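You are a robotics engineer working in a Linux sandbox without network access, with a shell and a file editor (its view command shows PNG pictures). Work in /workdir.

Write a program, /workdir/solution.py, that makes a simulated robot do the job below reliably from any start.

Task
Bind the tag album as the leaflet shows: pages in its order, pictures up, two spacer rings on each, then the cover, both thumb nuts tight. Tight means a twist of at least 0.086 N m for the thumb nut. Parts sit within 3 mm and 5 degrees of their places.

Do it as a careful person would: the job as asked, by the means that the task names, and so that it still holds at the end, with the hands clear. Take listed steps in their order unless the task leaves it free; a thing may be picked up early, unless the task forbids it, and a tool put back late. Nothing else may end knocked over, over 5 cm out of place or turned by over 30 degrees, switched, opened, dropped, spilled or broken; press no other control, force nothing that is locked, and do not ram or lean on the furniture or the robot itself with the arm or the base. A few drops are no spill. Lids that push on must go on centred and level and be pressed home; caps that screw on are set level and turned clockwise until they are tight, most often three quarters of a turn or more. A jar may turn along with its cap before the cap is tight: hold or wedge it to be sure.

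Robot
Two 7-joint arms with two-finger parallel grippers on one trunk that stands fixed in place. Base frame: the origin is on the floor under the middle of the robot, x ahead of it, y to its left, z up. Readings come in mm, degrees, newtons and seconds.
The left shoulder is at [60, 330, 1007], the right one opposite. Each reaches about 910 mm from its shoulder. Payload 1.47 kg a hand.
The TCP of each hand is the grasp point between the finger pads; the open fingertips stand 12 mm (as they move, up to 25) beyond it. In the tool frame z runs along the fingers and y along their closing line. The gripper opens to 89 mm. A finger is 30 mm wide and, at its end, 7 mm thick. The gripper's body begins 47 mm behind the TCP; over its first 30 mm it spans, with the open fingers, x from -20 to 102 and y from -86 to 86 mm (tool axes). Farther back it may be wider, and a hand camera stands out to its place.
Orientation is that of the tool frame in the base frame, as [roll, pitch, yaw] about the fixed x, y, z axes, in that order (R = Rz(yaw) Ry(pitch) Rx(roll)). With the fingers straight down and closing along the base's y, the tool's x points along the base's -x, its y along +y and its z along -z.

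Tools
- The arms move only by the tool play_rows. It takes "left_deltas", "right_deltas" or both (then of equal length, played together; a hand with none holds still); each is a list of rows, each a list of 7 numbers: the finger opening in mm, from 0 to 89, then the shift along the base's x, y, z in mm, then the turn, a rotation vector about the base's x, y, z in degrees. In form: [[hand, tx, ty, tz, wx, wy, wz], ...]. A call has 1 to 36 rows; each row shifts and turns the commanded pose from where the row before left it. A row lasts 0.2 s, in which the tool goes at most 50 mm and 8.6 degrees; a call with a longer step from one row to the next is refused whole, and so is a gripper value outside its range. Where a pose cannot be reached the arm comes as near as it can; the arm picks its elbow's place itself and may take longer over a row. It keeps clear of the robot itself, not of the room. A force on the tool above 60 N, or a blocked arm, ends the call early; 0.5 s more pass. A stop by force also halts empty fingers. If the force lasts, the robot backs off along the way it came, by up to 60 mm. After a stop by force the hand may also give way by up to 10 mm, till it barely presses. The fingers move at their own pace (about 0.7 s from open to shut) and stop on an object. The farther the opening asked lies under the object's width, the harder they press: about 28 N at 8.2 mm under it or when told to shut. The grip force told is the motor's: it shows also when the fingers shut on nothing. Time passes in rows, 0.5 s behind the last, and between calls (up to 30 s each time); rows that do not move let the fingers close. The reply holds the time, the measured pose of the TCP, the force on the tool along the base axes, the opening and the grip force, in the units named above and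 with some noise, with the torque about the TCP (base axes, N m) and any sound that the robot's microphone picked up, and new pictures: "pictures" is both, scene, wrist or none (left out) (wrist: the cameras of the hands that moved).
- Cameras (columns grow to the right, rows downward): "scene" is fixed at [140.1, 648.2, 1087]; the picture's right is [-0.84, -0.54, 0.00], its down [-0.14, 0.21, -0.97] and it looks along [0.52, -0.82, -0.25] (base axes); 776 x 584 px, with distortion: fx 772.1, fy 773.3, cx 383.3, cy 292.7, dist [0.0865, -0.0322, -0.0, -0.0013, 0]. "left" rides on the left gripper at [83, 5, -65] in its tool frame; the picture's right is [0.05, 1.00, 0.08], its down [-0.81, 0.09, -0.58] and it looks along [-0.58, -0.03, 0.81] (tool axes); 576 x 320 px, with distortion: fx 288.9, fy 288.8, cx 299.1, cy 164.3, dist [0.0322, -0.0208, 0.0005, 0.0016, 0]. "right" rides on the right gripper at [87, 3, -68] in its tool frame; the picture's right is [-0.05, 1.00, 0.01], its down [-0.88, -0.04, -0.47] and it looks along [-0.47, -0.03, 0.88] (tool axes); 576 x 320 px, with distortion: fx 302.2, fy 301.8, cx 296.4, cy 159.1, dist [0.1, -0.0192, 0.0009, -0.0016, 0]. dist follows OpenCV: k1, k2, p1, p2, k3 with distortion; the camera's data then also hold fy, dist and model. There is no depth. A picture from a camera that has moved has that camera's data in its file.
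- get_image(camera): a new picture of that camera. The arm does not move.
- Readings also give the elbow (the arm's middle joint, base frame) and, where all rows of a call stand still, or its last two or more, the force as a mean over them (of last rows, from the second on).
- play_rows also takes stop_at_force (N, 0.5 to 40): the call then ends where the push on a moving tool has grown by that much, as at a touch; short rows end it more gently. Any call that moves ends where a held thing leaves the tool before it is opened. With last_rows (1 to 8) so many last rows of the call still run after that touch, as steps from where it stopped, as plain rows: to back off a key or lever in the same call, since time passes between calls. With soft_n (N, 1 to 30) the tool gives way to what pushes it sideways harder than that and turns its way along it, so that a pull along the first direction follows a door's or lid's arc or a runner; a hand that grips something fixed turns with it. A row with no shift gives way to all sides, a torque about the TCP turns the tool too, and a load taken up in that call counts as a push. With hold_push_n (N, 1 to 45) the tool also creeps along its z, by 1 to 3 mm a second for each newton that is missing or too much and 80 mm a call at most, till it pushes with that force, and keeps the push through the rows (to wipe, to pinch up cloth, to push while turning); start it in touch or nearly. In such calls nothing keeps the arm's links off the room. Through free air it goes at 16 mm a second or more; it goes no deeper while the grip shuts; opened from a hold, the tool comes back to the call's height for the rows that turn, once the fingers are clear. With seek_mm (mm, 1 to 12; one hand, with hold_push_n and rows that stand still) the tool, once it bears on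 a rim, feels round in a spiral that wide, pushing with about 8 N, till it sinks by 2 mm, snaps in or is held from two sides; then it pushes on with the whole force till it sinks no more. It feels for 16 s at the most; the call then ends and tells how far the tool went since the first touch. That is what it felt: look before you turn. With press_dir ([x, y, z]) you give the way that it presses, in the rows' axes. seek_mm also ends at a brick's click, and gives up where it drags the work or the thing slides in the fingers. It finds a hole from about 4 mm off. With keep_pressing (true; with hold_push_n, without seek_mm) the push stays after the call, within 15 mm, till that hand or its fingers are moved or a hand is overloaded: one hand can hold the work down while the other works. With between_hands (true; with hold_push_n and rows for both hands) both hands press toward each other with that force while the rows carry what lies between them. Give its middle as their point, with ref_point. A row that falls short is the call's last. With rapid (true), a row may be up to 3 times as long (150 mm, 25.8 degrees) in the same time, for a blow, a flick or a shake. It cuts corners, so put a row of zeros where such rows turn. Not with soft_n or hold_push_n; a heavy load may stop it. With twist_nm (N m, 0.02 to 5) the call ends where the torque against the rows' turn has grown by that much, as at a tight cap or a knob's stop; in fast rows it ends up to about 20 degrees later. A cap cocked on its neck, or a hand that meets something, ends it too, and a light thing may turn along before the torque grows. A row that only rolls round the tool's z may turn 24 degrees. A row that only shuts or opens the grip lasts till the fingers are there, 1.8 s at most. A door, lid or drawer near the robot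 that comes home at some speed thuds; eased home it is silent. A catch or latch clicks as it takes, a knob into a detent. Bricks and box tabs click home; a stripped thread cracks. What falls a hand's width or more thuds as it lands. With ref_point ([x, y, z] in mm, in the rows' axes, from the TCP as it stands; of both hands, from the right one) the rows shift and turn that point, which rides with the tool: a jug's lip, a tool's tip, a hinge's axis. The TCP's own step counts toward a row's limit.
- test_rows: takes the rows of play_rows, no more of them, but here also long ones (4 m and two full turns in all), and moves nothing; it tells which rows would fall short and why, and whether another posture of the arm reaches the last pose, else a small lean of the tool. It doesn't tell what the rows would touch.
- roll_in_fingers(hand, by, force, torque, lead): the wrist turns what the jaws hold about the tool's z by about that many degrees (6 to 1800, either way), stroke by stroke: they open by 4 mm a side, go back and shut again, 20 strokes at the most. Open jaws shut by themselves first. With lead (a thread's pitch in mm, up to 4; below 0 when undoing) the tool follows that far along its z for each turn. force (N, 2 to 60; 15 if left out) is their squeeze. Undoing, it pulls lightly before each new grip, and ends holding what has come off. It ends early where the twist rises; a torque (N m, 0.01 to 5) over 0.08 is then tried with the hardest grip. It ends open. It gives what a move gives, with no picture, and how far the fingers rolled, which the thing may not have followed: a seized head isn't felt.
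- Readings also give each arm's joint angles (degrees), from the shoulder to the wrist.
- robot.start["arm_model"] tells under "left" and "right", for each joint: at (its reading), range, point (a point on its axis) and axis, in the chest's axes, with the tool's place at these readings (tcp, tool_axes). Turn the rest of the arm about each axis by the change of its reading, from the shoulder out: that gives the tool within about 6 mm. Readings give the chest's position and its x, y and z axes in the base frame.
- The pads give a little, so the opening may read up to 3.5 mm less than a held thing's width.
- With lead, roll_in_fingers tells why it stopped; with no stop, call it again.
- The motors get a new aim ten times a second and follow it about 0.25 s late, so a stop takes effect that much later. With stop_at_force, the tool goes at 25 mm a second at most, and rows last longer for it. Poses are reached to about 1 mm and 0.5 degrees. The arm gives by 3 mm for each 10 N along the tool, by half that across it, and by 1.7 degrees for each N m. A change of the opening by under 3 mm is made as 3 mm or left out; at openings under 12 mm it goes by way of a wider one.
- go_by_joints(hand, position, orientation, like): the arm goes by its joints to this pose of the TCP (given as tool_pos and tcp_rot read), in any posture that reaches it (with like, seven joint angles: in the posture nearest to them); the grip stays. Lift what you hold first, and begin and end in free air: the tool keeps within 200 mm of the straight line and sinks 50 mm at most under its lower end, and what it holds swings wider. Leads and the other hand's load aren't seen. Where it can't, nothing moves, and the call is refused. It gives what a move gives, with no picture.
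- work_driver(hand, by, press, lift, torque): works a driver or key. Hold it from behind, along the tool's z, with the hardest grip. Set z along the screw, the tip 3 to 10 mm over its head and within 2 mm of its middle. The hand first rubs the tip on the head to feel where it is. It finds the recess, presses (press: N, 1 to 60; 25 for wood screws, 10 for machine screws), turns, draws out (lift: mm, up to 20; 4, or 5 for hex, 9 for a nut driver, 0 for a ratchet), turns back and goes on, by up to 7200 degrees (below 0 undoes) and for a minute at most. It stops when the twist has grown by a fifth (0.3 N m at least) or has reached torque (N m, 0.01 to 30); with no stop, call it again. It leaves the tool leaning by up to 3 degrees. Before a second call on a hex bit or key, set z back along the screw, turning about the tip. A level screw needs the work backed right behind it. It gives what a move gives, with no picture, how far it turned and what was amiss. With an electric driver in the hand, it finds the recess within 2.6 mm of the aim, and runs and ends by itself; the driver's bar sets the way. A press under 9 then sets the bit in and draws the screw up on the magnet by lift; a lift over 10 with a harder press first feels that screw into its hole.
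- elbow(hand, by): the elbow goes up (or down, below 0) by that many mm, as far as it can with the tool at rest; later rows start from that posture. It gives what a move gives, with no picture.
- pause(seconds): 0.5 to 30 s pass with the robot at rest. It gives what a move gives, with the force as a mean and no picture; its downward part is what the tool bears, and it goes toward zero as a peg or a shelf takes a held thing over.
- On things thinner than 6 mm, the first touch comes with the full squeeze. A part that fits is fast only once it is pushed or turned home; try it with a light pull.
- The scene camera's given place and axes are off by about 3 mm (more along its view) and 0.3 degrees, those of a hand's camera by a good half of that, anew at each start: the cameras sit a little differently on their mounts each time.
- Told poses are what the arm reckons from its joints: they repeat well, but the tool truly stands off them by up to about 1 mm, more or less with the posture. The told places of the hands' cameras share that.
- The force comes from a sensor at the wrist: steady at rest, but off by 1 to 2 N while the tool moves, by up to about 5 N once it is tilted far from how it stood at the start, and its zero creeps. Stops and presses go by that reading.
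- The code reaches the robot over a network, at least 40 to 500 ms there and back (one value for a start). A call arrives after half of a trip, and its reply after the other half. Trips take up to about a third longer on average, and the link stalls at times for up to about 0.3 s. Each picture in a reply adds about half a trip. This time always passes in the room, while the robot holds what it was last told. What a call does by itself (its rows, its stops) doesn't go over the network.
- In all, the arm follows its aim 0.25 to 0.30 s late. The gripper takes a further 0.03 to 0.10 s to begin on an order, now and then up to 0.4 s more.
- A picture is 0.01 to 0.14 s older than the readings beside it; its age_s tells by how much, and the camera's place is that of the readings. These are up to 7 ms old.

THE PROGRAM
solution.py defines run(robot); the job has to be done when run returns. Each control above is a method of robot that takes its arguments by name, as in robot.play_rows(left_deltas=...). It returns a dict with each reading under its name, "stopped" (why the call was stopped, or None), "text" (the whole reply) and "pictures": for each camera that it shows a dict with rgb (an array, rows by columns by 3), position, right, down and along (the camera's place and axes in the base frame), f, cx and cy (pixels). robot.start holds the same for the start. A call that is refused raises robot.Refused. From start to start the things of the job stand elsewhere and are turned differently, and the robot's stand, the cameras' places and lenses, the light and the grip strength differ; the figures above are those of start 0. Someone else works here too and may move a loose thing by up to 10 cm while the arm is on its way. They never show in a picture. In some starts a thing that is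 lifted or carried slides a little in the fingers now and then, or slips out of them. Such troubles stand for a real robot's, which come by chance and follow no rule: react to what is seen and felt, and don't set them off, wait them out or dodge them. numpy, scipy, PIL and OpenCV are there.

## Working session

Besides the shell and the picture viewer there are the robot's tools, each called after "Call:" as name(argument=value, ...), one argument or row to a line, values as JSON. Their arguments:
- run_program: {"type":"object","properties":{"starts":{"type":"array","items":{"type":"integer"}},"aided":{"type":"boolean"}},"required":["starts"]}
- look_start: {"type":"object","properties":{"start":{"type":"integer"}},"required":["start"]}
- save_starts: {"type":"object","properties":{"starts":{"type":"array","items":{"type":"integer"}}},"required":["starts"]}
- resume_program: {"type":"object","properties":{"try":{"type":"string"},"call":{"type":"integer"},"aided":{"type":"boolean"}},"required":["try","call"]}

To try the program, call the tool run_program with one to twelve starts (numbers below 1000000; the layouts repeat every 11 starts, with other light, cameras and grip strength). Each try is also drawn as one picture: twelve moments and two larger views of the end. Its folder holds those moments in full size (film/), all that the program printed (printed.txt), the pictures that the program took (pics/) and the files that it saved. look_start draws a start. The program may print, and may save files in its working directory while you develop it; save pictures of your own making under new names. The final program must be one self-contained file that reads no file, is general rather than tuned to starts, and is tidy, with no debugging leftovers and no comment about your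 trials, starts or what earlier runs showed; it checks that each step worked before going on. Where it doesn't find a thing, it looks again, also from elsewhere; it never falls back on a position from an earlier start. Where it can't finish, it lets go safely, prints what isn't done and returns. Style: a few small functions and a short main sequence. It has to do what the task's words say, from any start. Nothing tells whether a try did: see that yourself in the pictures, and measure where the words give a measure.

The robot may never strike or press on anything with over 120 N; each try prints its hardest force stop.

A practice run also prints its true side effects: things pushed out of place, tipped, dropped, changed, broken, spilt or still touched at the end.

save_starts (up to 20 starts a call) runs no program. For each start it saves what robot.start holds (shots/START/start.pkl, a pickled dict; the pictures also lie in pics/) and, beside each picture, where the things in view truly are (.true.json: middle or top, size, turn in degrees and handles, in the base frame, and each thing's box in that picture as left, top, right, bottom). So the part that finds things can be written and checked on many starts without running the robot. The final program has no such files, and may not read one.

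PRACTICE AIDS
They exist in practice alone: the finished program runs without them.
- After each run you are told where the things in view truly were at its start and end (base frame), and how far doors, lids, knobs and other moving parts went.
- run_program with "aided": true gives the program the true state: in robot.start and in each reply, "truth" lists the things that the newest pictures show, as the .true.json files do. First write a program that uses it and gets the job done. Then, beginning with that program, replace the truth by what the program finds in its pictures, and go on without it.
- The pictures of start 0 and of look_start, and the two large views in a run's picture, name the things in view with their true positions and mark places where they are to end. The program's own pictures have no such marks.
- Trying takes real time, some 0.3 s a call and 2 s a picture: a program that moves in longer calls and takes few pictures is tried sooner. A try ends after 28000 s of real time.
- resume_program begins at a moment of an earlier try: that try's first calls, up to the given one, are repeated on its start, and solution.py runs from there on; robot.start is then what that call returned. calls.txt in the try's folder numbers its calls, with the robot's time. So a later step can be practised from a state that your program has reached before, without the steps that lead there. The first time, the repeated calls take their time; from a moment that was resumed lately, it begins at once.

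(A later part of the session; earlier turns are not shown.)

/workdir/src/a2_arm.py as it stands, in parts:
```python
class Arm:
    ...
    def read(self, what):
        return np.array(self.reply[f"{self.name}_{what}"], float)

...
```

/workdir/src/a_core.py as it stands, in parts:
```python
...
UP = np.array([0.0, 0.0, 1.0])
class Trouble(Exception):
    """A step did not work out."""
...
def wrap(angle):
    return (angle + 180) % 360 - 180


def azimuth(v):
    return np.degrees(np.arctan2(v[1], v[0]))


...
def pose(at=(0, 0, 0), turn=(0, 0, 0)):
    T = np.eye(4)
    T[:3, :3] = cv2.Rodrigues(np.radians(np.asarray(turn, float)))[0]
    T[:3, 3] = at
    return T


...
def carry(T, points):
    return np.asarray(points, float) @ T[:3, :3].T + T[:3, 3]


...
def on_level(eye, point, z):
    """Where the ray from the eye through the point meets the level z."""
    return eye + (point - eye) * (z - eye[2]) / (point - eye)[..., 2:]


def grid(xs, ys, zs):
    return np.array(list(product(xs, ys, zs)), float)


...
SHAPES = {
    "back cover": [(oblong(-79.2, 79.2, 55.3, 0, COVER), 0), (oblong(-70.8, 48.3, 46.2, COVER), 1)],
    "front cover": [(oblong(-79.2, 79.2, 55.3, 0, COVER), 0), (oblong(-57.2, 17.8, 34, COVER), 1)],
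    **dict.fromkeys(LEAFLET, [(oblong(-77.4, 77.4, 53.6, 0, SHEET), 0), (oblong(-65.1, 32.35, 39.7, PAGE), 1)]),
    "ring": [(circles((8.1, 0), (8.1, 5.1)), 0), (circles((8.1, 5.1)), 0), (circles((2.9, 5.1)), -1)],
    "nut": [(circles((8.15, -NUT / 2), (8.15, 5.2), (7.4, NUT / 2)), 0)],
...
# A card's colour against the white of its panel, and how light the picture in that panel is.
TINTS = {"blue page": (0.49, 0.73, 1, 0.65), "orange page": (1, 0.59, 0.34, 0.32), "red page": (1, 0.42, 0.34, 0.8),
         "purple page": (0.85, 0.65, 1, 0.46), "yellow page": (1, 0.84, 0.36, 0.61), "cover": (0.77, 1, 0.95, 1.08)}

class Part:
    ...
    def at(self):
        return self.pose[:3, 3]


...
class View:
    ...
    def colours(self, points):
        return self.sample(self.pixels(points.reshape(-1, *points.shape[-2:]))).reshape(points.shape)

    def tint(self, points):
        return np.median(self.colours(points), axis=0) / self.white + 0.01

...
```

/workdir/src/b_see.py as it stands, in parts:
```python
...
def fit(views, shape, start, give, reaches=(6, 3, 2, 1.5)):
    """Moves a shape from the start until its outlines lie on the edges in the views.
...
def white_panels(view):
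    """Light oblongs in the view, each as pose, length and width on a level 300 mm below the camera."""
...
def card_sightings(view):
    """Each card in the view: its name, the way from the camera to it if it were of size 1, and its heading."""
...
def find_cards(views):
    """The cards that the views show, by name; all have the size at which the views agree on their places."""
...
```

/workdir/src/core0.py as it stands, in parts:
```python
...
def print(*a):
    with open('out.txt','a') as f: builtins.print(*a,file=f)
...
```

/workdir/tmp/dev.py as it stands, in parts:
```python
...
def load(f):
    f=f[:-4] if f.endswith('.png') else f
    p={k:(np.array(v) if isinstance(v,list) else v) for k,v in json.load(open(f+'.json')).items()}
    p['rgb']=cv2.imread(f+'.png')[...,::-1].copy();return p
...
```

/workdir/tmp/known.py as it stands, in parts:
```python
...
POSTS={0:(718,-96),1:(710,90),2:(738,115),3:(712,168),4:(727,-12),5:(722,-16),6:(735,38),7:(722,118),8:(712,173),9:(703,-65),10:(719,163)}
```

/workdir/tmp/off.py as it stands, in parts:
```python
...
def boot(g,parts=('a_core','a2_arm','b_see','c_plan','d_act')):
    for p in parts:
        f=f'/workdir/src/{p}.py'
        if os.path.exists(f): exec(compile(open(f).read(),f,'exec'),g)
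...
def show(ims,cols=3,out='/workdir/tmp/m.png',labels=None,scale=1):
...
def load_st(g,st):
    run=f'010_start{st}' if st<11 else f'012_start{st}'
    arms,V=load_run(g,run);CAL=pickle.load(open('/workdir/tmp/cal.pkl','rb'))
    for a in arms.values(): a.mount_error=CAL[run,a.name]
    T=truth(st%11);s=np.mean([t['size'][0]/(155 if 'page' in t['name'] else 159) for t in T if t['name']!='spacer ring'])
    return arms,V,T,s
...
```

```bash
cd /workdir && cat src/b_see.py && cat src/z_dev.py && cat tmp/off.py && cat tmp/known.py && cat tmp/t14.py
```

```text
# ---------------------------------------------------------------- fitting shapes to pictures

def outline(view, T, body):
    """Points along the outline that a convex body has in the view, their pixels and outward normals."""
    p = carry(inv(view.camera) @ T, body)
    loop = cv2.convexHull(np.float32(p[:, :2] / np.maximum(p[:, 2:], 1)), returnPoints=False).ravel()
    corners = body[np.r_[loop, loop[0]]]
    run = np.r_[0, np.cumsum(norm(np.diff(view.pixels(carry(T, corners)), axis=0), axis=1))]
    marks = np.linspace(0, run[-1], int(np.clip(run[-1] / 2, 8, 300)))
    points = np.stack([np.interp(marks, run, c) for c in corners.T], -1)
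    normals = np.diff(view.pixels(carry(T, points)), axis=0)[:, ::-1] * (1, -1)
    points = (points[1:] + points[:-1]) / 2
    return points, view.pixels(carry(T, points)), normals / (norm(normals, axis=1, keepdims=True) + 1e-9)


def edges(view, pixels, normals, polarity, reach):
    """The nearest clear edge along each normal, and its contrast from 0 to 1 (NaN where out of sight)."""
    steps = np.arange(-reach - 1, reach + 1.1, 0.5)
    profile = view.sample(pixels[:, None] + normals[:, None] * steps[:, None])
    change = (profile[:, :-2] - profile[:, 2:]) / (profile.mean((1, 2), keepdims=True) + 15)
    strength = polarity * change.mean(2) if polarity else norm(change, axis=2) / 1.7
    before, here, after, steps = strength[:, :-2], strength[:, 1:-1], strength[:, 2:], steps[2:-2]
    peaks = (here * (here > before) * (here >= after)).clip(0)
    best = np.arange(len(here)), np.argmax(peaks / (1 + (steps / reach) ** 2), axis=1)
    nudge = (after - before)[best] / np.maximum(2 * here - before - after, 1e-6)[best] / 4
    offset = steps[best[1]] + np.nan_to_num(nudge).clip(-0.25, 0.25)
    return pixels + normals * offset[:, None], np.minimum(peaks[best] / 0.08, 1)


def fit(views, shape, start, give, reaches=(6, 3, 2, 1.5)):
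    """Moves a shape from the start until its outlines lie on the edges in the views.

    give tells how far it may be off: in x, y and z, about these axes, and in scale.
    Returns its pose, the share of its outlines that is matched, and its scale.
    """
    give, x = np.pad(np.array(give, float), (0, 7 - len(give))), np.zeros(7)

    def placed(x):
        return start @ pose(give[:3] * x[:3], give[3:6] * x[3:6]), 1 + give[6] * x[6]

    def misses(x):
        T, scale = placed(x)
        return np.concatenate([((view.pixels(carry(T, points * scale)) - found) * normals).sum(1)
                               for view, points, normals, found, _ in matches])

    for reach in reaches:
        (T, scale), matches = placed(x), []
        for view, (body, polarity) in product(views, shape):
            points, pixels, normals = outline(view, T, body * scale)
            matches.append((view, points / scale, normals, *edges(view, pixels, normals, polarity, reach)))
        contrast, miss, step = np.concatenate([m[4] for m in matches]), misses(x), np.zeros(7)
        slopes = np.stack([(misses(x + d) - miss) * 100 if d @ give else 0 * miss for d in np.eye(7) / 100], -1)
        for tolerance in reach * np.array([2, 1, 0.5, 0.3, 0.3]):
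            weighted = slopes.T * np.nan_to_num(contrast) ** 2 / (1 + ((miss + slopes @ step) / tolerance) ** 2)
            step = -np.linalg.solve(weighted @ slopes + 4 * np.eye(7), weighted @ miss + 4 * x)
        x = x + step
    matched = np.nansum(np.minimum(2 * contrast, 1) * (abs(miss + slopes @ step) < 0.8))
    T, scale = placed(x)
    return T, matched / max(np.isfinite(contrast).sum(), 0.3 * len(contrast)), scale


def calibrate(views):
    """Finds how a camera truly sits on its hand from where its views show the open fingertips."""
    first = views[0]
    blend = View(first.arm, first.picture)
    blend.image = cv2.GaussianBlur(np.float32(np.mean([view.picture["rgb"] for view in views], 0)), (0, 0), 0.6)
    tip = np.vstack([grid((-x, x), first.opening / 2 + np.array([0.6, 7.4]), [z])
                     for x, z in ((15.5, 0), (15.5, 9.3), (14.8, 11), (13, 11.8))])
    fingers = [(tip, -1), (tip * (1, -1, 1), -1)]
    seen, matched, _ = fit([blend], fingers, first.tool, (4, 4, 4), (20, 12, 6, 3, 2, 1.5))
    if matched < 0.4:
        raise Trouble(f"the {first.arm.name} camera does not show its fingers")
    first.arm.mount_error = inv(first.told) @ first.tool @ inv(seen) @ first.camera


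# ---------------------------------------------------------------- finding the parts

def from_above(view, z):
    """The picture laid onto the level z: its colours, the places of its cells and their spacing."""
    middle = on_level(view.eye, view.eye + view.camera[:3, 2], z)
    cell = norm(middle - view.eye) / 300
    places = middle + cell * np.dstack([*np.mgrid[-300:301, -300:301], np.zeros((601, 601))])
    return view.colours(places), places, cell


def white_panels(view):
    """Light oblongs in the view, each as pose, length and width on a level 300 mm below the camera."""
    image, places, cell = from_above(view, view.eye[2] - 300)
    white = np.nan_to_num((image / view.white).min(2), nan=9)
    for level in np.geomspace(0.2, 1.2, 14):
        for contour in cv2.findContours(np.uint8(white > level), cv2.RETR_LIST, cv2.CHAIN_APPROX_SIMPLE)[0]:
            area = -cv2.contourArea(contour, True) * cell ** 2
            if 1600 < area < 9000:
                centre, (a, b), angle = cv2.minAreaRect(np.float32(places[contour[:, 0, 1], contour[:, 0, 0], :2]))
                if area > 0.93 * a * b and 2 < max(a, b) / min(a, b) < 2.75:
                    yield pose((*centre, places[0, 0, 2]), UP * (angle + 90 * (b > a))), max(a, b), min(a, b)


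def card_sightings(view):
    """Each card in the view: its name, the way from the camera to it if it were of size 1, and its heading."""
    for panel, length, width in white_panels(view):
        def tint(xs, ys=(-0.2, 0, 0.2)):
            return view.tint(carry(panel, grid(xs, ys, [0]) * (length, width, 0)))

        along = np.linspace(-0.4, 0.4, 15)
        white, margin = tint(along, (-0.465, 0.465)), tint((-0.55, -0.54, 0.54, 0.55))
        looks = np.r_[margin / white / (margin / white).max(), tint(along)[1] / white[1]]
        name = min(TINTS, key=lambda name: norm(looks - TINTS[name]))
        if not norm(looks - TINTS[name]) < 0.5:
            continue
        if name == "cover":
            name = "back cover" if length > 2.37 * width else "front cover"
        (card, _), (inset, _) = SHAPES[name]
        middle, span = inset.mean(0), np.ptp(inset[:, 0])
        hole_end = (card[:, 0].max() - middle[0] - np.array([4, 6, 8])) / span
        ahead, behind = (np.nan_to_num(norm(np.log(tint(end * hole_end) / margin)), nan=0.5) for end in (1, -1))
        if abs(ahead - behind) > 0.2:
            panel = panel @ pose(turn=UP * 180 * (behind < ahead))
            yield name, (panel[:3, 3] - view.eye) * span / length - panel[:3, :3] @ middle, azimuth(panel[:3, 0])


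def find_cards(views):
    """The cards that the views show, by name; all have the size at which the views agree on their places."""
    seen, sizes, fitted = {}, [], {}
    for view in views:
        for name, way, heading in card_sightings(view):
            seen.setdefault(name, {})[view] = way, heading
    for sightings in seen.values():
        for (a, (way_a, _)), (b, (way_b, _)) in product(sightings.items(), repeat=2):
            if norm(a.eye - b.eye) > 50:
                sizes.append(norm(a.eye - b.eye) / norm(way_a - way_b))
    if not sizes:
        raise Trouble("no cards are in sight")
    size = np.median(sizes)
    for name, sightings in seen.items():
        guesses = [Part(name, pose(view.eye + size * way, UP * heading), size)
                   for view, (way, heading) in sightings.items()]
        fitted[name] = max((fit(list(sightings), guess.shape[1:], guess.pose, (5, 5, 5, 2, 2, 3, 0.02))
                            for guess in guesses), key=lambda result: result[1])
    size *= np.median([scale for _, _, scale in fitted.values()])
    return {name: Part(name, T, size) for name, (T, matched, _) in fitted.items() if matched > 0.3}


def roundness(view, z, radius):
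    """How clearly the view shows a circle of about that radius round each place on the level z."""
    image, places, cell = from_above(view, z)
    slope = np.gradient(image, axis=0) + 1j * np.gradient(image, axis=1)
    grain = np.nan_to_num((slope ** 2).mean(2) * (image.mean(2) + 15) ** -2)
    grain /= abs(grain) + 0.03 ** 2
    around = (np.arange(-20, 21)[:, None] + 1j * np.arange(-20, 21)) * cell
    rim = np.exp(-((abs(around) - radius) / 1.2) ** 2 + 2j * np.angle(around))
    return sum(cv2.filter2D(np.float32(f(grain)), -1, f(rim)) for f in (np.real, np.imag)) / abs(rim).sum(), places


def round_spots(views, table, size):
    """Places where the views agree on something round, each with how clearly; the clearest first."""
    z = table + 15
    maps = {view: roundness(view, z, 8.4 * size) for view in views}
    spots = np.array([[on_level(view.eye, place, table + height) for height in range(3, 40, 3)]
                      for view, (score, places) in maps.items()
                      for place in places[(score > 0.42) & (score == ndimage.maximum_filter(score, 13))]])
    total, weights, kept = 0, 0.05, []
    for view, (score, places) in maps.items() if len(spots) else ():
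        cells = (on_level(view.eye, spots, z) - places[0, 0]) / np.ptp(places[:2, 0, 0])
        weight = ((spots - view.eye)[..., 2] / norm(spots - view.eye, axis=2)) ** 10
        weight *= np.isfinite(view.colours(spots[:, :, None] + circles((9, 0))[::6])).all((2, 3))
        total += weight * ndimage.map_coordinates(ndimage.maximum_filter(score, 3), cells.T[:2], order=1).T
        weights += weight
    for clear, ray in sorted(zip(total / weights, spots), key=lambda pair: -pair[0].max()):
        if clear.max() > 0.42 and all(norm((ray[clear.argmax()] - spot)[:2]) > 14 for spot, _ in kept):
            kept.append((ray[clear.argmax()], clear.max()))
    return kept


def paleness(views, spot):
    """Blue against red in the thing at the spot, low for brass; high for colours that are not of wood or brass."""
    steep = sorted((view for view in views if view.shows(spot + circles((7, 0)))), key=lambda v: norm(v.eye - spot))
    tints = np.vstack([view.colours(spot + circles((4, 0), (6, 0))) / view.white + 0.01 for view in steep[:3]])
    green, blue = tints.T[1:] / tints.T[0]
    return np.percentile(blue, 20) + 3 * max(abs(np.median(green) - 0.83) - 0.17, 0)


def nut_poses(middle):
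    """A nut standing, and lying on its side in several directions; its y is level in each."""
    return [pose(middle)] + [pose(middle, UP * heading) @ pose(turn=(0, 90, 0)) for heading in range(0, 180, 30)]


def fit_round(views, part, starts):
    """Sets a ring or nut to the start that fits the views best; returns the share that is matched."""
    shape = part.shape[-2:]
    part.pose, matched, _ = max((fit(views, shape, start, (4, 4, 4, 20 * (abs(start[2, 2]) < 0.5)))
                                 for start in starts), key=lambda result: result[1])
    return matched


def hole_end_down(views, nut):
    """Turns the nut's frame over if the views show its dark hole in the other end."""
    evidence = 0
    for view in views:
        facing = nut.pose[:3, 2] @ (view.eye - nut.at) / norm(view.eye - nut.at)
        middle, rim = (view.colours(carry(nut.pose, circles((radius, np.sign(facing) * NUT / 2)) * nut.size)).sum(1)
                       for radius in (1.3, 4.8))
        darkness = np.nan_to_num(0.9 - np.percentile(middle, 25) / (np.percentile(rim, 25) + 1))
        evidence += np.clip(darkness, -0.15, 0.3) * facing ** 3
    hole_end_down.e=evidence
    if evidence > 0:
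        nut.pose = nut.pose @ pose(turn=(0, 180, 0))




# ================================================================ DEV HARNESS
import pickle, builtins, time, traceback, sys
np.set_printoptions(precision=2,suppress=True,linewidth=220)
LOG=[];VIEWS=[];NPIC={'left':0,'right':0}
def dbg(*a):
    with open('out.txt','a') as f: builtins.print(*a,file=f)
def _stack():
    f=sys._getframe(2);n=[]
    while f and f.f_code.co_name!='run':
        if f.f_code.co_name[0] not in '<_' and f.f_code.co_name not in('move','call'): n.append(f.f_code.co_name)
        f=f.f_back
    return '/'.join(n[::-1][-4:])
class Spy:
    def __init__(s,r): s.r=r;s.start=r.start;s.Refused=r.Refused
    def __getattr__(s,n):
        def call(**k):
            r=getattr(s.r,n)(**k)
            h=k.get('hand') or ('left' if 'left_deltas' in k else 'right')
            for c,p in r.get('pictures',{}).items():
                if c in NPIC: NPIC[c]+=1;p['index']=NPIC[c]
            LOG.append(1)
            if h+'_tool_pos' in r:
                ex=[f'{a}: {v}' for a,v in r.items() if not a.startswith(('left_','right_','chest','pictures','stopped')) and 'allow' not in a and a not in('t','text','truth')]
                dbg(' ',len(LOG),h[0],_stack(),'t',r['t'],'p',r[h+'_tool_pos'],'F',r[h+'_wrist_force'],r[h+'_wrist_torque'][2],'w',r[h+'_width'],r[h+'_grip_force'],'J',[round(j) for j in r[h+'_joint angles']],('STOP '+r['stopped'][11:70]) if r['stopped'] else '',*['!!'+e for e in ex])
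            if r.get('truth'): s.truth=r['truth']
            return r
        return call
_vi=View.__init__
def _view_init(s,arm,picture):
    _vi(s,arm,picture);s.id=len(VIEWS)
    VIEWS.append(dict(arm=arm,tool=arm.tool,width=arm.width,call=len(LOG),tag=_stack(),truth=arm.reply.get('truth'),picture={k:v for k,v in picture.items() if k!='rgb'}))
View.__init__=_view_init
_run=run
def run(robot):
    t=time.time()
    try: _run(Spy(robot))
    except Exception: dbg(traceback.format_exc());builtins.print('CRASH',traceback.format_exc()[-300:])
    dbg('real',time.time()-t,'cpu',time.process_time())
    pickle.dump([dict(v,arm=v['arm'].name,mount_error=v['arm'].mount_error) for v in VIEWS],open('views.pkl','wb'))
"""offline loader: exec the source parts, rebuild the Views of a run"""
import glob,pickle,json,os,sys,time
import numpy as np, cv2
np.set_printoptions(precision=2,suppress=True,linewidth=220)
def boot(g,parts=('a_core','a2_arm','b_see','c_plan','d_act')):
    for p in parts:
        f=f'/workdir/src/{p}.py'
        if os.path.exists(f): exec(compile(open(f).read(),f,'exec'),g)
def load_run(g,run,mount=False):
    run=run if run.startswith('/') else f'/workdir/runs/{run}'
    D=pickle.load(open(f'{run}/views.pkl','rb'))
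    class FA(g['Arm']):
        tool=None;width=None
        def __init__(s,n): s.name=n;s.side=1 if n=='left' else -1;s.mount_error=np.eye(4);s.shoulder=np.array([60,330*s.side,1007.])
    arms={n:FA(n) for n in('left','right')}
    files={n:sorted(glob.glob(f'{run}/pics/*_{n}.png'),key=lambda f:int(os.path.basename(f).split('_')[0])) for n in arms}
    V=[]
    for i,d in enumerate(D):
        a=arms[d['arm']];a.tool=d['tool'];a.width=d['width']
        p=dict(d['picture']);f=files[a.name][p.get('index',0)];p['rgb']=cv2.imread(f)[...,::-1].copy()
        if mount: a.mount_error=d['mount_error']
        v=g['View'](a,p);v.tag=d['tag'];v.id=i;v.truth=d['truth'];v.call=d['call'];v.file=f;v.width=d['width'];V.append(v)
        a.mount=np.linalg.inv(a.tool)@v.told
    return arms,V
def truth(st):
    out={}
    for f in glob.glob(f'/workdir/shots/{st}/pics/*.true.json'):
        for t in json.load(open(f))['things']: out[(t['name'],tuple(np.round(t['centre'])))]=t
    return list(out.values())
def show(ims,cols=3,out='/workdir/tmp/m.png',labels=None,scale=1):
    L=[]
    for k,im in enumerate(ims):
        im=np.nan_to_num(np.asarray(im,'f4'))
        if im.ndim==2: im=np.dstack([im]*3)
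        im=np.clip(im,0,255).astype('u1')[...,::-1].copy()
        if scale!=1: im=cv2.resize(im,None,fx=scale,fy=scale,interpolation=cv2.INTER_CUBIC if scale>1 else cv2.INTER_AREA)
        if labels is not None: cv2.putText(im,str(labels[k]),(2,11),0,.4,(0,255,0))
        L.append(im)
    h=max(i.shape[0] for i in L)+2;w=max(i.shape[1] for i in L)+2
    L=[np.pad(i,((0,h-i.shape[0]),(0,w-i.shape[1]),(0,0))) for i in L]
    while len(L)%cols: L.append(L[0]*0)
    cv2.imwrite(out,np.vstack([np.hstack(L[i:i+cols]) for i in range(0,len(L),cols)]))
def load_st(g,st):
    run=f'010_start{st}' if st<11 else f'012_start{st}'
    arms,V=load_run(g,run);CAL=pickle.load(open('/workdir/tmp/cal.pkl','rb'))
    for a in arms.values(): a.mount_error=CAL[run,a.name]
    T=truth(st%11);s=np.mean([t['size'][0]/(155 if 'page' in t['name'] else 159) for t in T if t['name']!='spacer ring'])
    return arms,V,T,s
def overlay(g,v,look,T,s,half=60,zoom=3,at=None,gain=1):
    c=v.pixels(T[:3,3] if at is None else at);im=cv2.getRectSubPix(v.picture['rgb'],(2*half+1,2*half+1),tuple(map(float,np.round(c))))
    im=cv2.resize(np.clip(im*(gain or 235/max(np.percentile(im,99),1)*1.),0,255).astype('u1'),None,fx=zoom,fy=zoom,interpolation=cv2.INTER_CUBIC)
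    for b,_ in look:
        for p in v.pixels(g['carry'](T,g['outline'](v,T,b*s)[0])):
            q=np.round((p-np.round(c)+half+.5)*zoom-.5).astype(int)
            if 0<=q[0]<im.shape[1] and 0<=q[1]<im.shape[0]: im[q[1],q[0]]=(0,255,0)
    return im
NUTS={0:[(868,118),(486,-263)],1:[(840,295),(845,-105)],2:[(711,-100),(733,-181)],3:[(811,183),(743,-161)],4:[(736,270),(755,73)],5:[(561,151),(537,28)],6:[(814,122),(738,95)],7:[(785,350),(716,-283)],8:[(564,-100),(599,-315)],9:[(721,-38),(487,-349)],10:[(521,23),(559,-278)]}
POSTS={0:(718,-96),1:(710,90),2:(738,115),3:(712,168),4:(727,-12),5:(722,-16),6:(735,38),7:(722,118),8:(712,173),9:(703,-65),10:(719,163)}
import sys;sys.path.insert(0,'tmp')
from off import *
import warnings;warnings.simplefilter('ignore')
import known
boot(globals())
R={};D={};ims=[];L=[]
for st in range(22):
    arms,V,T,s=load_st(globals(),st);z=np.mean([t['foot_top_z'][0] for t in T if 'page' in t['name']])
    S=[v for v in V if 'survey' in v.tag];e=[]
    for v in S:
        for n,(w,h) in {n:(w,h) for n,w,h in card_sightings(v)}.items():
            t=[t for t in T if t['name']==n] or [dict(centre=np.array([*known.POSTS[st%11],z])-(0,60,0),yaw=-90)]
            if norm((v.eye+w*s-t[0]['centre'])[:2])>45 or abs(wrap(h-180-t[0]['yaw']))>30: ims.append(overlay(globals(),v,SHAPES[n],pose(v.eye+w*s,UP*h),s,half=100,zoom=1.3));L.append((st,n))
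    F=round_spots(S,z-12.3,s)
    G=[('ring',np.array(t['centre'][:2]),5) for t in T if t['name']=='spacer ring']+[('nut',np.array(c),20) for c in known.NUTS[st%11]]
    D[st]=[(next((k for k,c,r in G if norm(p[:2]-c)<r),'other'),q,p[2]-z+12.3,paleness(S,p),*p[:2]) for p,q in F]+[('other',0,0,1,0,0)]
    g=lambda k:np.array([d[1:] for d in D[st] if d[0]==k])
    r=g('ring');b=np.median(r[:,2]);sc=lambda A:A[:,0]-np.maximum(A[:,2]/b,.6)+.6
    o=g('other');o=o[np.argmax(sc(o))]
    print(st,'rings',len(r),r[:,0].min().round(2),b.round(2),(r[:,2].min()/b).round(2),'nuts',*[np.r_[n[:2],n[2]/b] for n in g('nut')],'sc',sc(g('nut')),'other',sc(o[None]),o/(1,1,b,1,1),g('other')[:,0].max().round(2))
if ims: show(ims,7,labels=L)
```

```bash
cd /workdir && cat > tmp/t15.py <<'E'
import sys;sys.path.insert(0,'tmp')
from off import *
import warnings;warnings.simplefilter('ignore')
import known
boot(globals())
R=[]
for st in range(22):
    arms,V,T,s=load_st(globals(),st);z=np.mean([t['foot_top_z'][0] for t in T if 'page' in t['name']])
    S=[v for v in V if 'survey' in v.tag]
    G=[(t['name'],np.array(t['centre'])) for t in T if t['name']!='spacer ring']+[('back cover',np.array([*known.POSTS[st%11],z])-(0,60,0))]
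    for v in S:
        for panel,length,width in white_panels(v):
            p=on_level(v.eye,panel[:3,3],z+6)
            n,c=min(G,key=lambda g:norm((g[1]-p)[:2]))
            if norm((c-p)[:2])>38: n='none'
            col=lambda xs,ys=(-.2,0,.2):v.colours(carry(panel,grid(xs,ys,[0])*(length,width,0)))/v.white+.01
            al=np.linspace(-.4,.4,15)
            W=col(al,(-.47,-.45,-.43,.43,.45,.47))
            R.append((st,v.id,n,np.median(col(al,(-.465,.465)),0),np.percentile(W,75,axis=0),np.median(col((-.55,-.54,.54,.55)),0),np.median(col(al),0),length/width))
pickle.dump(R,open('tmp/t15.pkl','wb'))
for k in(3,4):
  print(k)
  for n in LEAFLET+['front cover','back cover','none']:
    A=np.array([np.r_[r[5]/r[k]/(r[5]/r[k]).max(),r[6][1]/r[k][1],(r[5]/r[k]).max(),r[7]] for r in R if r[2]==n]);A=A[np.isfinite(A).all(1)]
    nm=[min(TINTS,key=lambda m:norm(a[:4]-TINTS[m])) for a in A]
    print(n,len(A),'wrong',sum(m not in n for m in nm),*np.percentile(A,(1,50,99),axis=0))
E
python tmp/t15.py
```

```text
3
blue page 254 wrong 2 [0.36 0.64 1.   0.51 0.66 2.29] [0.5  0.73 1.   0.58 0.74 2.39] [0.63 0.85 1.   0.84 0.9  2.47]
orange page 297 wrong 19 [1.   0.48 0.02 0.24 0.82 2.27] [1.   0.61 0.34 0.35 0.92 2.39] [1.   0.81 0.65 0.51 1.06 2.46]
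purple page 197 wrong 0 [0.72 0.55 1.   0.45 0.62 2.28] [0.83 0.64 1.   0.52 0.7  2.4 ] [0.91 0.76 1.   0.79 0.85 2.49]
yellow page 245 wrong 3 [1.   0.78 0.25 0.57 0.89 2.24] [1.   0.88 0.4  0.64 0.95 2.38] [1.   0.98 0.77 0.82 1.07 2.46]
red page 400 wrong 4 [1.   0.27 0.18 0.65 0.7  2.29] [1.   0.4  0.36 0.74 0.79 2.39] [1.   0.63 0.65 1.27 0.98 2.48]
front cover 441 wrong 0 [0.72 0.95 0.73 0.93 0.28 2.07] [0.79 1.   0.96 1.09 0.37 2.16] [0.89 1.   1.   1.85 0.64 2.3 ]
back cover 249 wrong 0 [0.72 0.96 0.86 0.96 0.29 2.48] [0.82 1.   0.96 1.07 0.34 2.54] [0.93 1.   1.   1.39 0.43 2.6 ]Traceback (most recent call last):
  File "/workdir/tmp/t15.py", line 24, in <module>
    A=np.array([np.r_[r[5]/r[k]/(r[5]/r[k]).max(),r[6][1]/r[k][1],(r[5]/r[k]).max(),r[7]] for r in R if r[2]==n]);A=A[np.isfinite(A).all(1)]
                                                                                                                      ~~~~~~~~~~~~~~~~~~^^^
    return umr_all(a, axis, dtype, out, keepdims)
numpy.exceptions.AxisError: axis 1 is out of bounds for array of dimension 1
```

```bash
cd /workdir && cat > tmp/t16.py <<'E'
import sys;sys.path.insert(0,'tmp')
from off import *
boot(globals())
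R=pickle.load(open('tmp/t15.pkl','rb'))
for k in(4,):
  for n in LEAFLET+['front cover','back cover']:
    A=np.array([np.r_[r[5]/r[k]/(r[5]/r[k]).max(),r[6][1]/r[k][1],(r[5]/r[k]).max(),r[6][1]/r[5].max(),r[0]] for r in R if r[2]==n]);A=A[np.isfinite(A).all(1)]
    nm=[min(TINTS,key=lambda m:norm(a[:4]-TINTS[m])) for a in A]
    print(n,len(A),'wrong',[(int(a[-1]),m[:3]) for a,m in zip(A,nm) if m not in n],*np.percentile(A[:,:-1],(1,50,99),axis=0))
E
python tmp/t16.py
```

```text
blue page 254 wrong [] [0.35 0.64 1.   0.51 0.63 0.57] [0.47 0.72 1.   0.56 0.71 0.68] [0.57 0.8  1.   0.63 0.83 0.8 ]
orange page 297 wrong [] [1.   0.49 0.02 0.24 0.81 0.23] [1.   0.57 0.3  0.34 0.91 0.35] [1.   0.69 0.49 0.4  1.05 0.42]
purple page 197 wrong [] [0.71 0.53 1.   0.43 0.61 0.5 ] [0.82 0.61 1.   0.5  0.68 0.67] [0.9  0.68 1.   0.58 0.76 0.8 ]
yellow page 245 wrong [] [1.   0.78 0.22 0.52 0.81 0.52] [1.   0.86 0.35 0.62 0.93 0.67] [1.   0.98 0.53 0.82 1.06 0.84]
red page 400 wrong [] [1.   0.27 0.16 0.59 0.69 0.66] [1.   0.37 0.32 0.7  0.77 0.89] [1.   0.48 0.51 0.79 0.98 1.03]
front cover 441 wrong [] [0.7  0.95 0.73 0.85 0.27 2.4 ] [0.78 1.   0.96 0.99 0.33 2.96] [0.88 1.   1.   1.18 0.42 3.64]
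back cover 249 wrong [] [0.72 0.96 0.83 0.82 0.25 2.6 ] [0.8  1.   0.96 0.97 0.31 3.1 ] [0.92 1.   1.   1.03 0.35 3.64]
```

```bash
cd /workdir && python - <<'E'
import re
p='src/a_core.py';s=open(p).read()
s=s.replace('''TINTS = {"blue page": (0.49, 0.73, 1, 0.65), "orange page": (1, 0.59, 0.34, 0.32), "red page": (1, 0.42, 0.34, 0.8),
         "purple page": (0.85, 0.65, 1, 0.46), "yellow page": (1, 0.84, 0.36, 0.61), "cover": (0.77, 1, 0.95, 1.08)}''',
'''TINTS = {"blue page": (0.47, 0.72, 1, 0.56), "orange page": (1, 0.57, 0.3, 0.34), "red page": (1, 0.37, 0.32, 0.7),
         "purple page": (0.82, 0.61, 1, 0.5), "yellow page": (1, 0.86, 0.35, 0.62), "cover": (0.79, 1, 0.96, 0.98)}''')
s=s.replace('''    def tint(self, points):
        return np.median(self.colours(points), axis=0) / self.white + 0.01''','''    def tint(self, points, rank=50):
        return np.percentile(self.colours(points), rank, axis=0) / self.white + 0.01''')
open(p,'w').write(s)
p='src/b_see.py';s=open(p).read()
s=s.replace('''        def tint(xs, ys=(-0.2, 0, 0.2)):
            return view.tint(carry(panel, grid(xs, ys, [0]) * (length, width, 0)))

        along = np.linspace(-0.4, 0.4, 15)
        white, margin = tint(along, (-0.465, 0.465)), tint((-0.55, -0.54, 0.54, 0.55))''','''        def tint(xs, ys=(-0.2, 0, 0.2), rank=50):
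            return view.tint(carry(panel, grid(xs, ys, [0]) * (length, width, 0)), rank)

        along = np.linspace(-0.4, 0.4, 15)
        white, margin = tint(along, (-0.47, -0.45, -0.43, 0.43, 0.45, 0.47), 75), tint((-0.55, -0.54, 0.54, 0.55))''')
a=s.index('def find_cards');b=s.index('def roundness')
s=s[:a]+'''def find_cards(views):
    """The cards that the views show, by name; all have the size at which the views agree on their places."""
    seen = {name: {} for name in SHAPES}
    for view in views:
        for name, way, heading in card_sightings(view):
            seen[name][view] = way, heading
    sizes = [norm(a.eye - b.eye) / norm(sightings[a][0] - sightings[b][0]) for sightings in seen.values()
             for a, b in product(sightings, repeat=2) if norm(a.eye - b.eye) > 50]
    if not sizes:
        raise Trouble("no cards are in sight")
    size, fitted = np.median(sizes), {}
    for name, sightings in seen.items():
        guesses = [pose(view.eye + size * way, UP * heading) for view, (way, heading) in sightings.items()]
        fits = [fit(list(sightings), Part(name, guess, size).shape[1:], guess, (5, 5, 5, 2, 2, 3, 0.02))
                for guess in guesses if guess[:, 0] @ sum(guesses)[:, 0] > 0.5]
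        if fits:
            fitted[name] = max(fits, key=lambda result: result[1])
    size *= np.median([scale for _, _, scale in fitted.values()])
    return {name: Part(name, T, size) for name, (T, matched, _) in fitted.items() if matched > 0.3}


'''+s[b:]
open(p,'w').write(s)
E
cat > tmp/t17.py <<'E'
import sys;sys.path.insert(0,'tmp')
from off import *
import warnings;warnings.simplefilter('ignore')
import known
boot(globals())
for st in range(22):
    arms,V,T,s=load_st(globals(),st);z=np.mean([t['foot_top_z'][0] for t in T if 'page' in t['name']])
    S=[v for v in V if 'survey' in v.tag];t0=time.time()
    C=find_cards(S);e=[]
    for n,c in C.items():
        for t in T:
            if t['name']==n: e.append((norm((c.at-t['centre'])[:2]),wrap(azimuth(c.pose[:3,0])-180-t['yaw'])))
    e=np.array(e);b=C['back cover']
    print(st,len(C),round(b.size/s,3),abs(e).max(0),b.at,round(azimuth(b.pose[:3,0]),1),'tilt',np.array([np.degrees(np.arccos(c.pose[2,2])) for c in C.values()]).round(1),'z',np.array([c.at[2]-z for c in C.values()]).round(0),round(time.time()-t0,1))
E
python tmp/t17.py
```

```text
0 5 1.01 [3.22 0.7 ] [ 712.67 -160.42  754.72] 83.1 tilt [0.6 0.3 1.2 0.4 0.3] z [-0. -7. -4. -1. -1.] 0.8
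1 5 0.999 [1.11 0.28] [720.04  28.59 755.59] 91.3 tilt [1.  0.2 0.5 0.2 0.3] z [ 6.  1.  1.  1. -0.] 0.8
2 7 0.998 [1.94 0.46] [738.62  45.31 746.5 ] 86.8 tilt [0.5 0.4 0.6 1.3 0.3 0.4 0.1] z [2. 0. 5. 6. 1. 5. 0.] 0.8
3 5 0.999 [1.06 0.43] [735.71  98.74 760.73] 103.9 tilt [0.3 0.1 0.4 0.3 0.2] z [ 5.  1.  3. -1.  0.] 0.8
4 7 1.007 [0.9  0.36] [732.77 -71.38 744.66] 92.2 tilt [0.7 0.2 0.2 0.6 0.6 0.3 0.3] z [ 3. -0. -1.  0.  0. -0. -0.] 1.0
5 7 1.006 [2.03 0.55] [733.16 -88.55 755.61] 91.8 tilt [0.1 0.3 0.7 0.4 0.4 0.6 0.3] z [ 2. -0.  1.  0.  0.  1. -0.] 0.8
6 7 1.001 [1.05 0.31] [732.66 -19.41 759.03] 89.4 tilt [0.9 0.1 0.6 0.9 0.1 0.5 0.4] z [ 2. -0.  0.  1.  0. -0. -0.] 0.9
7 5 1.0 [0.78 0.49] [721.51  82.07 754.64] 88.7 tilt [0.7 0.2 0.5 0.3 0.1] z [ 1. -1.  0. -0.  0.] 0.9
8 7 0.995 [2.09 0.66] [718.88 100.83 763.93] 96.3 tilt [0.6 0.2 0.9 0.2 0.4 0.5 0.4] z [ 6.  2.  4.  3. -2.  1. -1.] 0.8Traceback (most recent call last):
  File "/workdir/tmp/t17.py", line 13, in <module>
    e=np.array(e);b=C['back cover']
                    ~^^^^^^^^^^^^^^
KeyError: 'back cover'
```

```bash
cd /workdir && sed -i 's/range(22)/range(11,22)/' tmp/t17.py && python tmp/t17.py; grep -n "survey" -A22 solution.py | head -90
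```

```text
11 7 1.012 [1.47 0.55] [ 711.51 -158.8   754.87] 83.4 tilt [0.2 0.1 0.6 0.5 0.7 0.5 0.1] z [-0. -4.  1. -0. -0.  1.  1.] 1.2
12 7 1.002 [1.32 0.52] [719.65  27.55 751.2 ] 91.3 tilt [1.  0.2 1.  1.  0.4 0.7 0.7] z [ 1. -3.  0. -3.  0.  0.  0.] 1.3
13 7 1.0 [1.63 0.52] [738.01  43.71 747.42] 86.8 tilt [0.2 0.2 0.5 0.8 0.4 0.2 1.1] z [2. 0. 1. 0. 1. 1. 0.] 1.2
14 7 1.003 [1.3  0.51] [735.02  99.97 761.41] 104.0 tilt [0.2 0.8 0.1 0.3 0.6 1.3 0.1] z [5. 0. 0. 0. 1. 1. 1.] 1.1
15 7 1.004 [0.72 0.24] [732.52 -72.04 743.13] 92.1 tilt [0.1 0.3 0.4 0.5 0.3 0.4 0.6] z [ 1. -0. -1.  0.  0. -1. -1.] 1.2
16 7 1.006 [0.82 0.48] [733.27 -87.17 757.84] 92.0 tilt [0.  0.6 0.8 0.7 0.5 0.3 0.4] z [ 4. -1. -0.  1. -0.  0.  0.] 1.0
17 7 1.006 [0.89 0.37] [732.99 -19.97 755.45] 89.3 tilt [0.8 0.2 0.5 0.5 0.6 0.6 0.6] z [-2. -0. -0. -1. -0.  0. -0.] 1.1
18 7 1.0 [1.79 0.7 ] [722.17  81.49 756.8 ] 88.8 tilt [0.8 0.3 0.5 0.5 0.4 0.4 1. ] z [ 3.  2.  3. -0. -1. -0.  2.] 1.0
19 7 1.003 [1.43 0.51] [717.29 103.07 757.92] 96.3 tilt [0.  0.8 1.5 0.6 0.5 1.2 0.4] z [-0. -2.  1. -1. -1. -2. -0.] 1.1
20 7 1.004 [0.91 0.46] [ 702.72 -139.13  759.69] 85.4 tilt [0.1 0.4 0.5 0.6 0.6 1.  0.4] z [1. 1. 1. 1. 1. 1. 1.] 1.2
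21 7 1.006 [0.47 0.34] [727.75  86.48 747.81] 96.2 tilt [0.4 0.4 0.5 0.5 0.6 0.7 0.2] z [ 1. -0. -0. -0. -0. -0. -1.] 1.1
197:def survey(a):
198-    for x,y in ((590,470),(740,470),(890,470),(890,280),(890,90),(740,90),(740,280),(590,280),(590,90)):
199-        c=np.array([x,y*a.side,760.])
200-        a.look(a.sighting(c,300,attitude(0,18+(x-590)/17)),grip=89)
201-def inspect(a,c,d,rel,pitch=0):
202-    for lean in range(0,50,5):
203-        T=a.sighting(c,d,pose(turn=lean*toward(a.outward(c)-90))@attitude(a.outward(c)+rel,pitch))
204-        if a.slack(T)>12:
205-            far=norm((T-a.aim)[:2,3])>90
206-            top=lambda T:raised(T,max(0,900-T[2,3]))
207-            return a.look(*([top(a.aim),top(T)] if far else []),T)
208-def cal(a,rings):
209-    c=np.mean(sorted(rings,key=a.distance)[:4],0)
210-    for rel,pitch,d in ((0,10,220),(-80,18,160),(-140,0,160),(0,0,140),(140,0,160),(80,18,160)):
211-        T=a.sighting(c,d,attitude(a.outward(c)+rel,pitch))
212-        if a.slack(T)>5: a.look(T)
213-def nut(a,c):
214-    for rel,p in ((-110,0),(-60,-15),(0,0),(60,-15),(110,0)): inspect(a,c,170,rel,p)
215-def card(a,c):
216-    for rel in (-50,50): inspect(a,c,200,rel)
217-def post(a,c):
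218-    for rel in (-70,0,70): inspect(a,c,135,rel)
219-def run(robot):
--
228:        survey(a);cal(a,rings)
229-        post(a,np.array([*POSTS[L],z+35]))
230-        for c in NUTS[L]:
231-            c=np.array([*c,z-5])
232-            if mine(c): nut(a,c)
233-        for t in tr:
234-            if ('page' in t['name'] or 'cover' in t['name']) and mine(np.array(t['centre'])): card(a,np.array(t['centre']))
235-        a.move(raised(a.aim,50),pose((520,480*a.side,1000))@attitude(0,10))
236-
237-
238-# ================================================================ DEV HARNESS
239-import pickle, builtins, time, traceback, sys
240-np.set_printoptions(precision=2,suppress=True,linewidth=220)
241-LOG=[];VIEWS=[];NPIC={'left':0,'right':0}
242-def dbg(*a):
243-    with open('out.txt','a') as f: builtins.print(*a,file=f)
244-def _stack():
245-    f=sys._getframe(2);n=[]
246-    while f and f.f_code.co_name!='run':
247-        if f.f_code.co_name[0] not in '<_' and f.f_code.co_name not in('move','call'): n.append(f.f_code.co_name)
248-        f=f.f_back
249-    return '/'.join(n[::-1][-4:])
250-class Spy:
```

```bash
cd /workdir && cat > tmp/t18.py <<'E'
import sys;sys.path.insert(0,'tmp')
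from off import *
import warnings;warnings.simplefilter('ignore')
import known
boot(globals())
ims=[];L=[]
for st in map(int,sys.argv[1:]):
    arms,V,T,s=load_st(globals(),st);z=np.mean([t['foot_top_z'][0] for t in T if 'page' in t['name']])
    S=[v for v in V if 'survey' in v.tag]
    X,Y=np.meshgrid(np.arange(1000,440,-1.5),np.arange(560,-560,-1.5),indexing='ij');P=np.dstack([X,Y,0*X+z+2])
    best=np.full(X.shape,1e9);out=np.zeros(P.shape)
    for v in S:
        c=v.colours(P);d=norm(P-v.eye,axis=2);m=np.isfinite(c).all(2)&(d<best);out[m]=c[m];best[m]=d[m]
    ims.append(out);L.append(st%11)
show(ims,2,labels=L)
E
python tmp/t18.py 11 12 13 14 15 16
```

```text
(no output)
```

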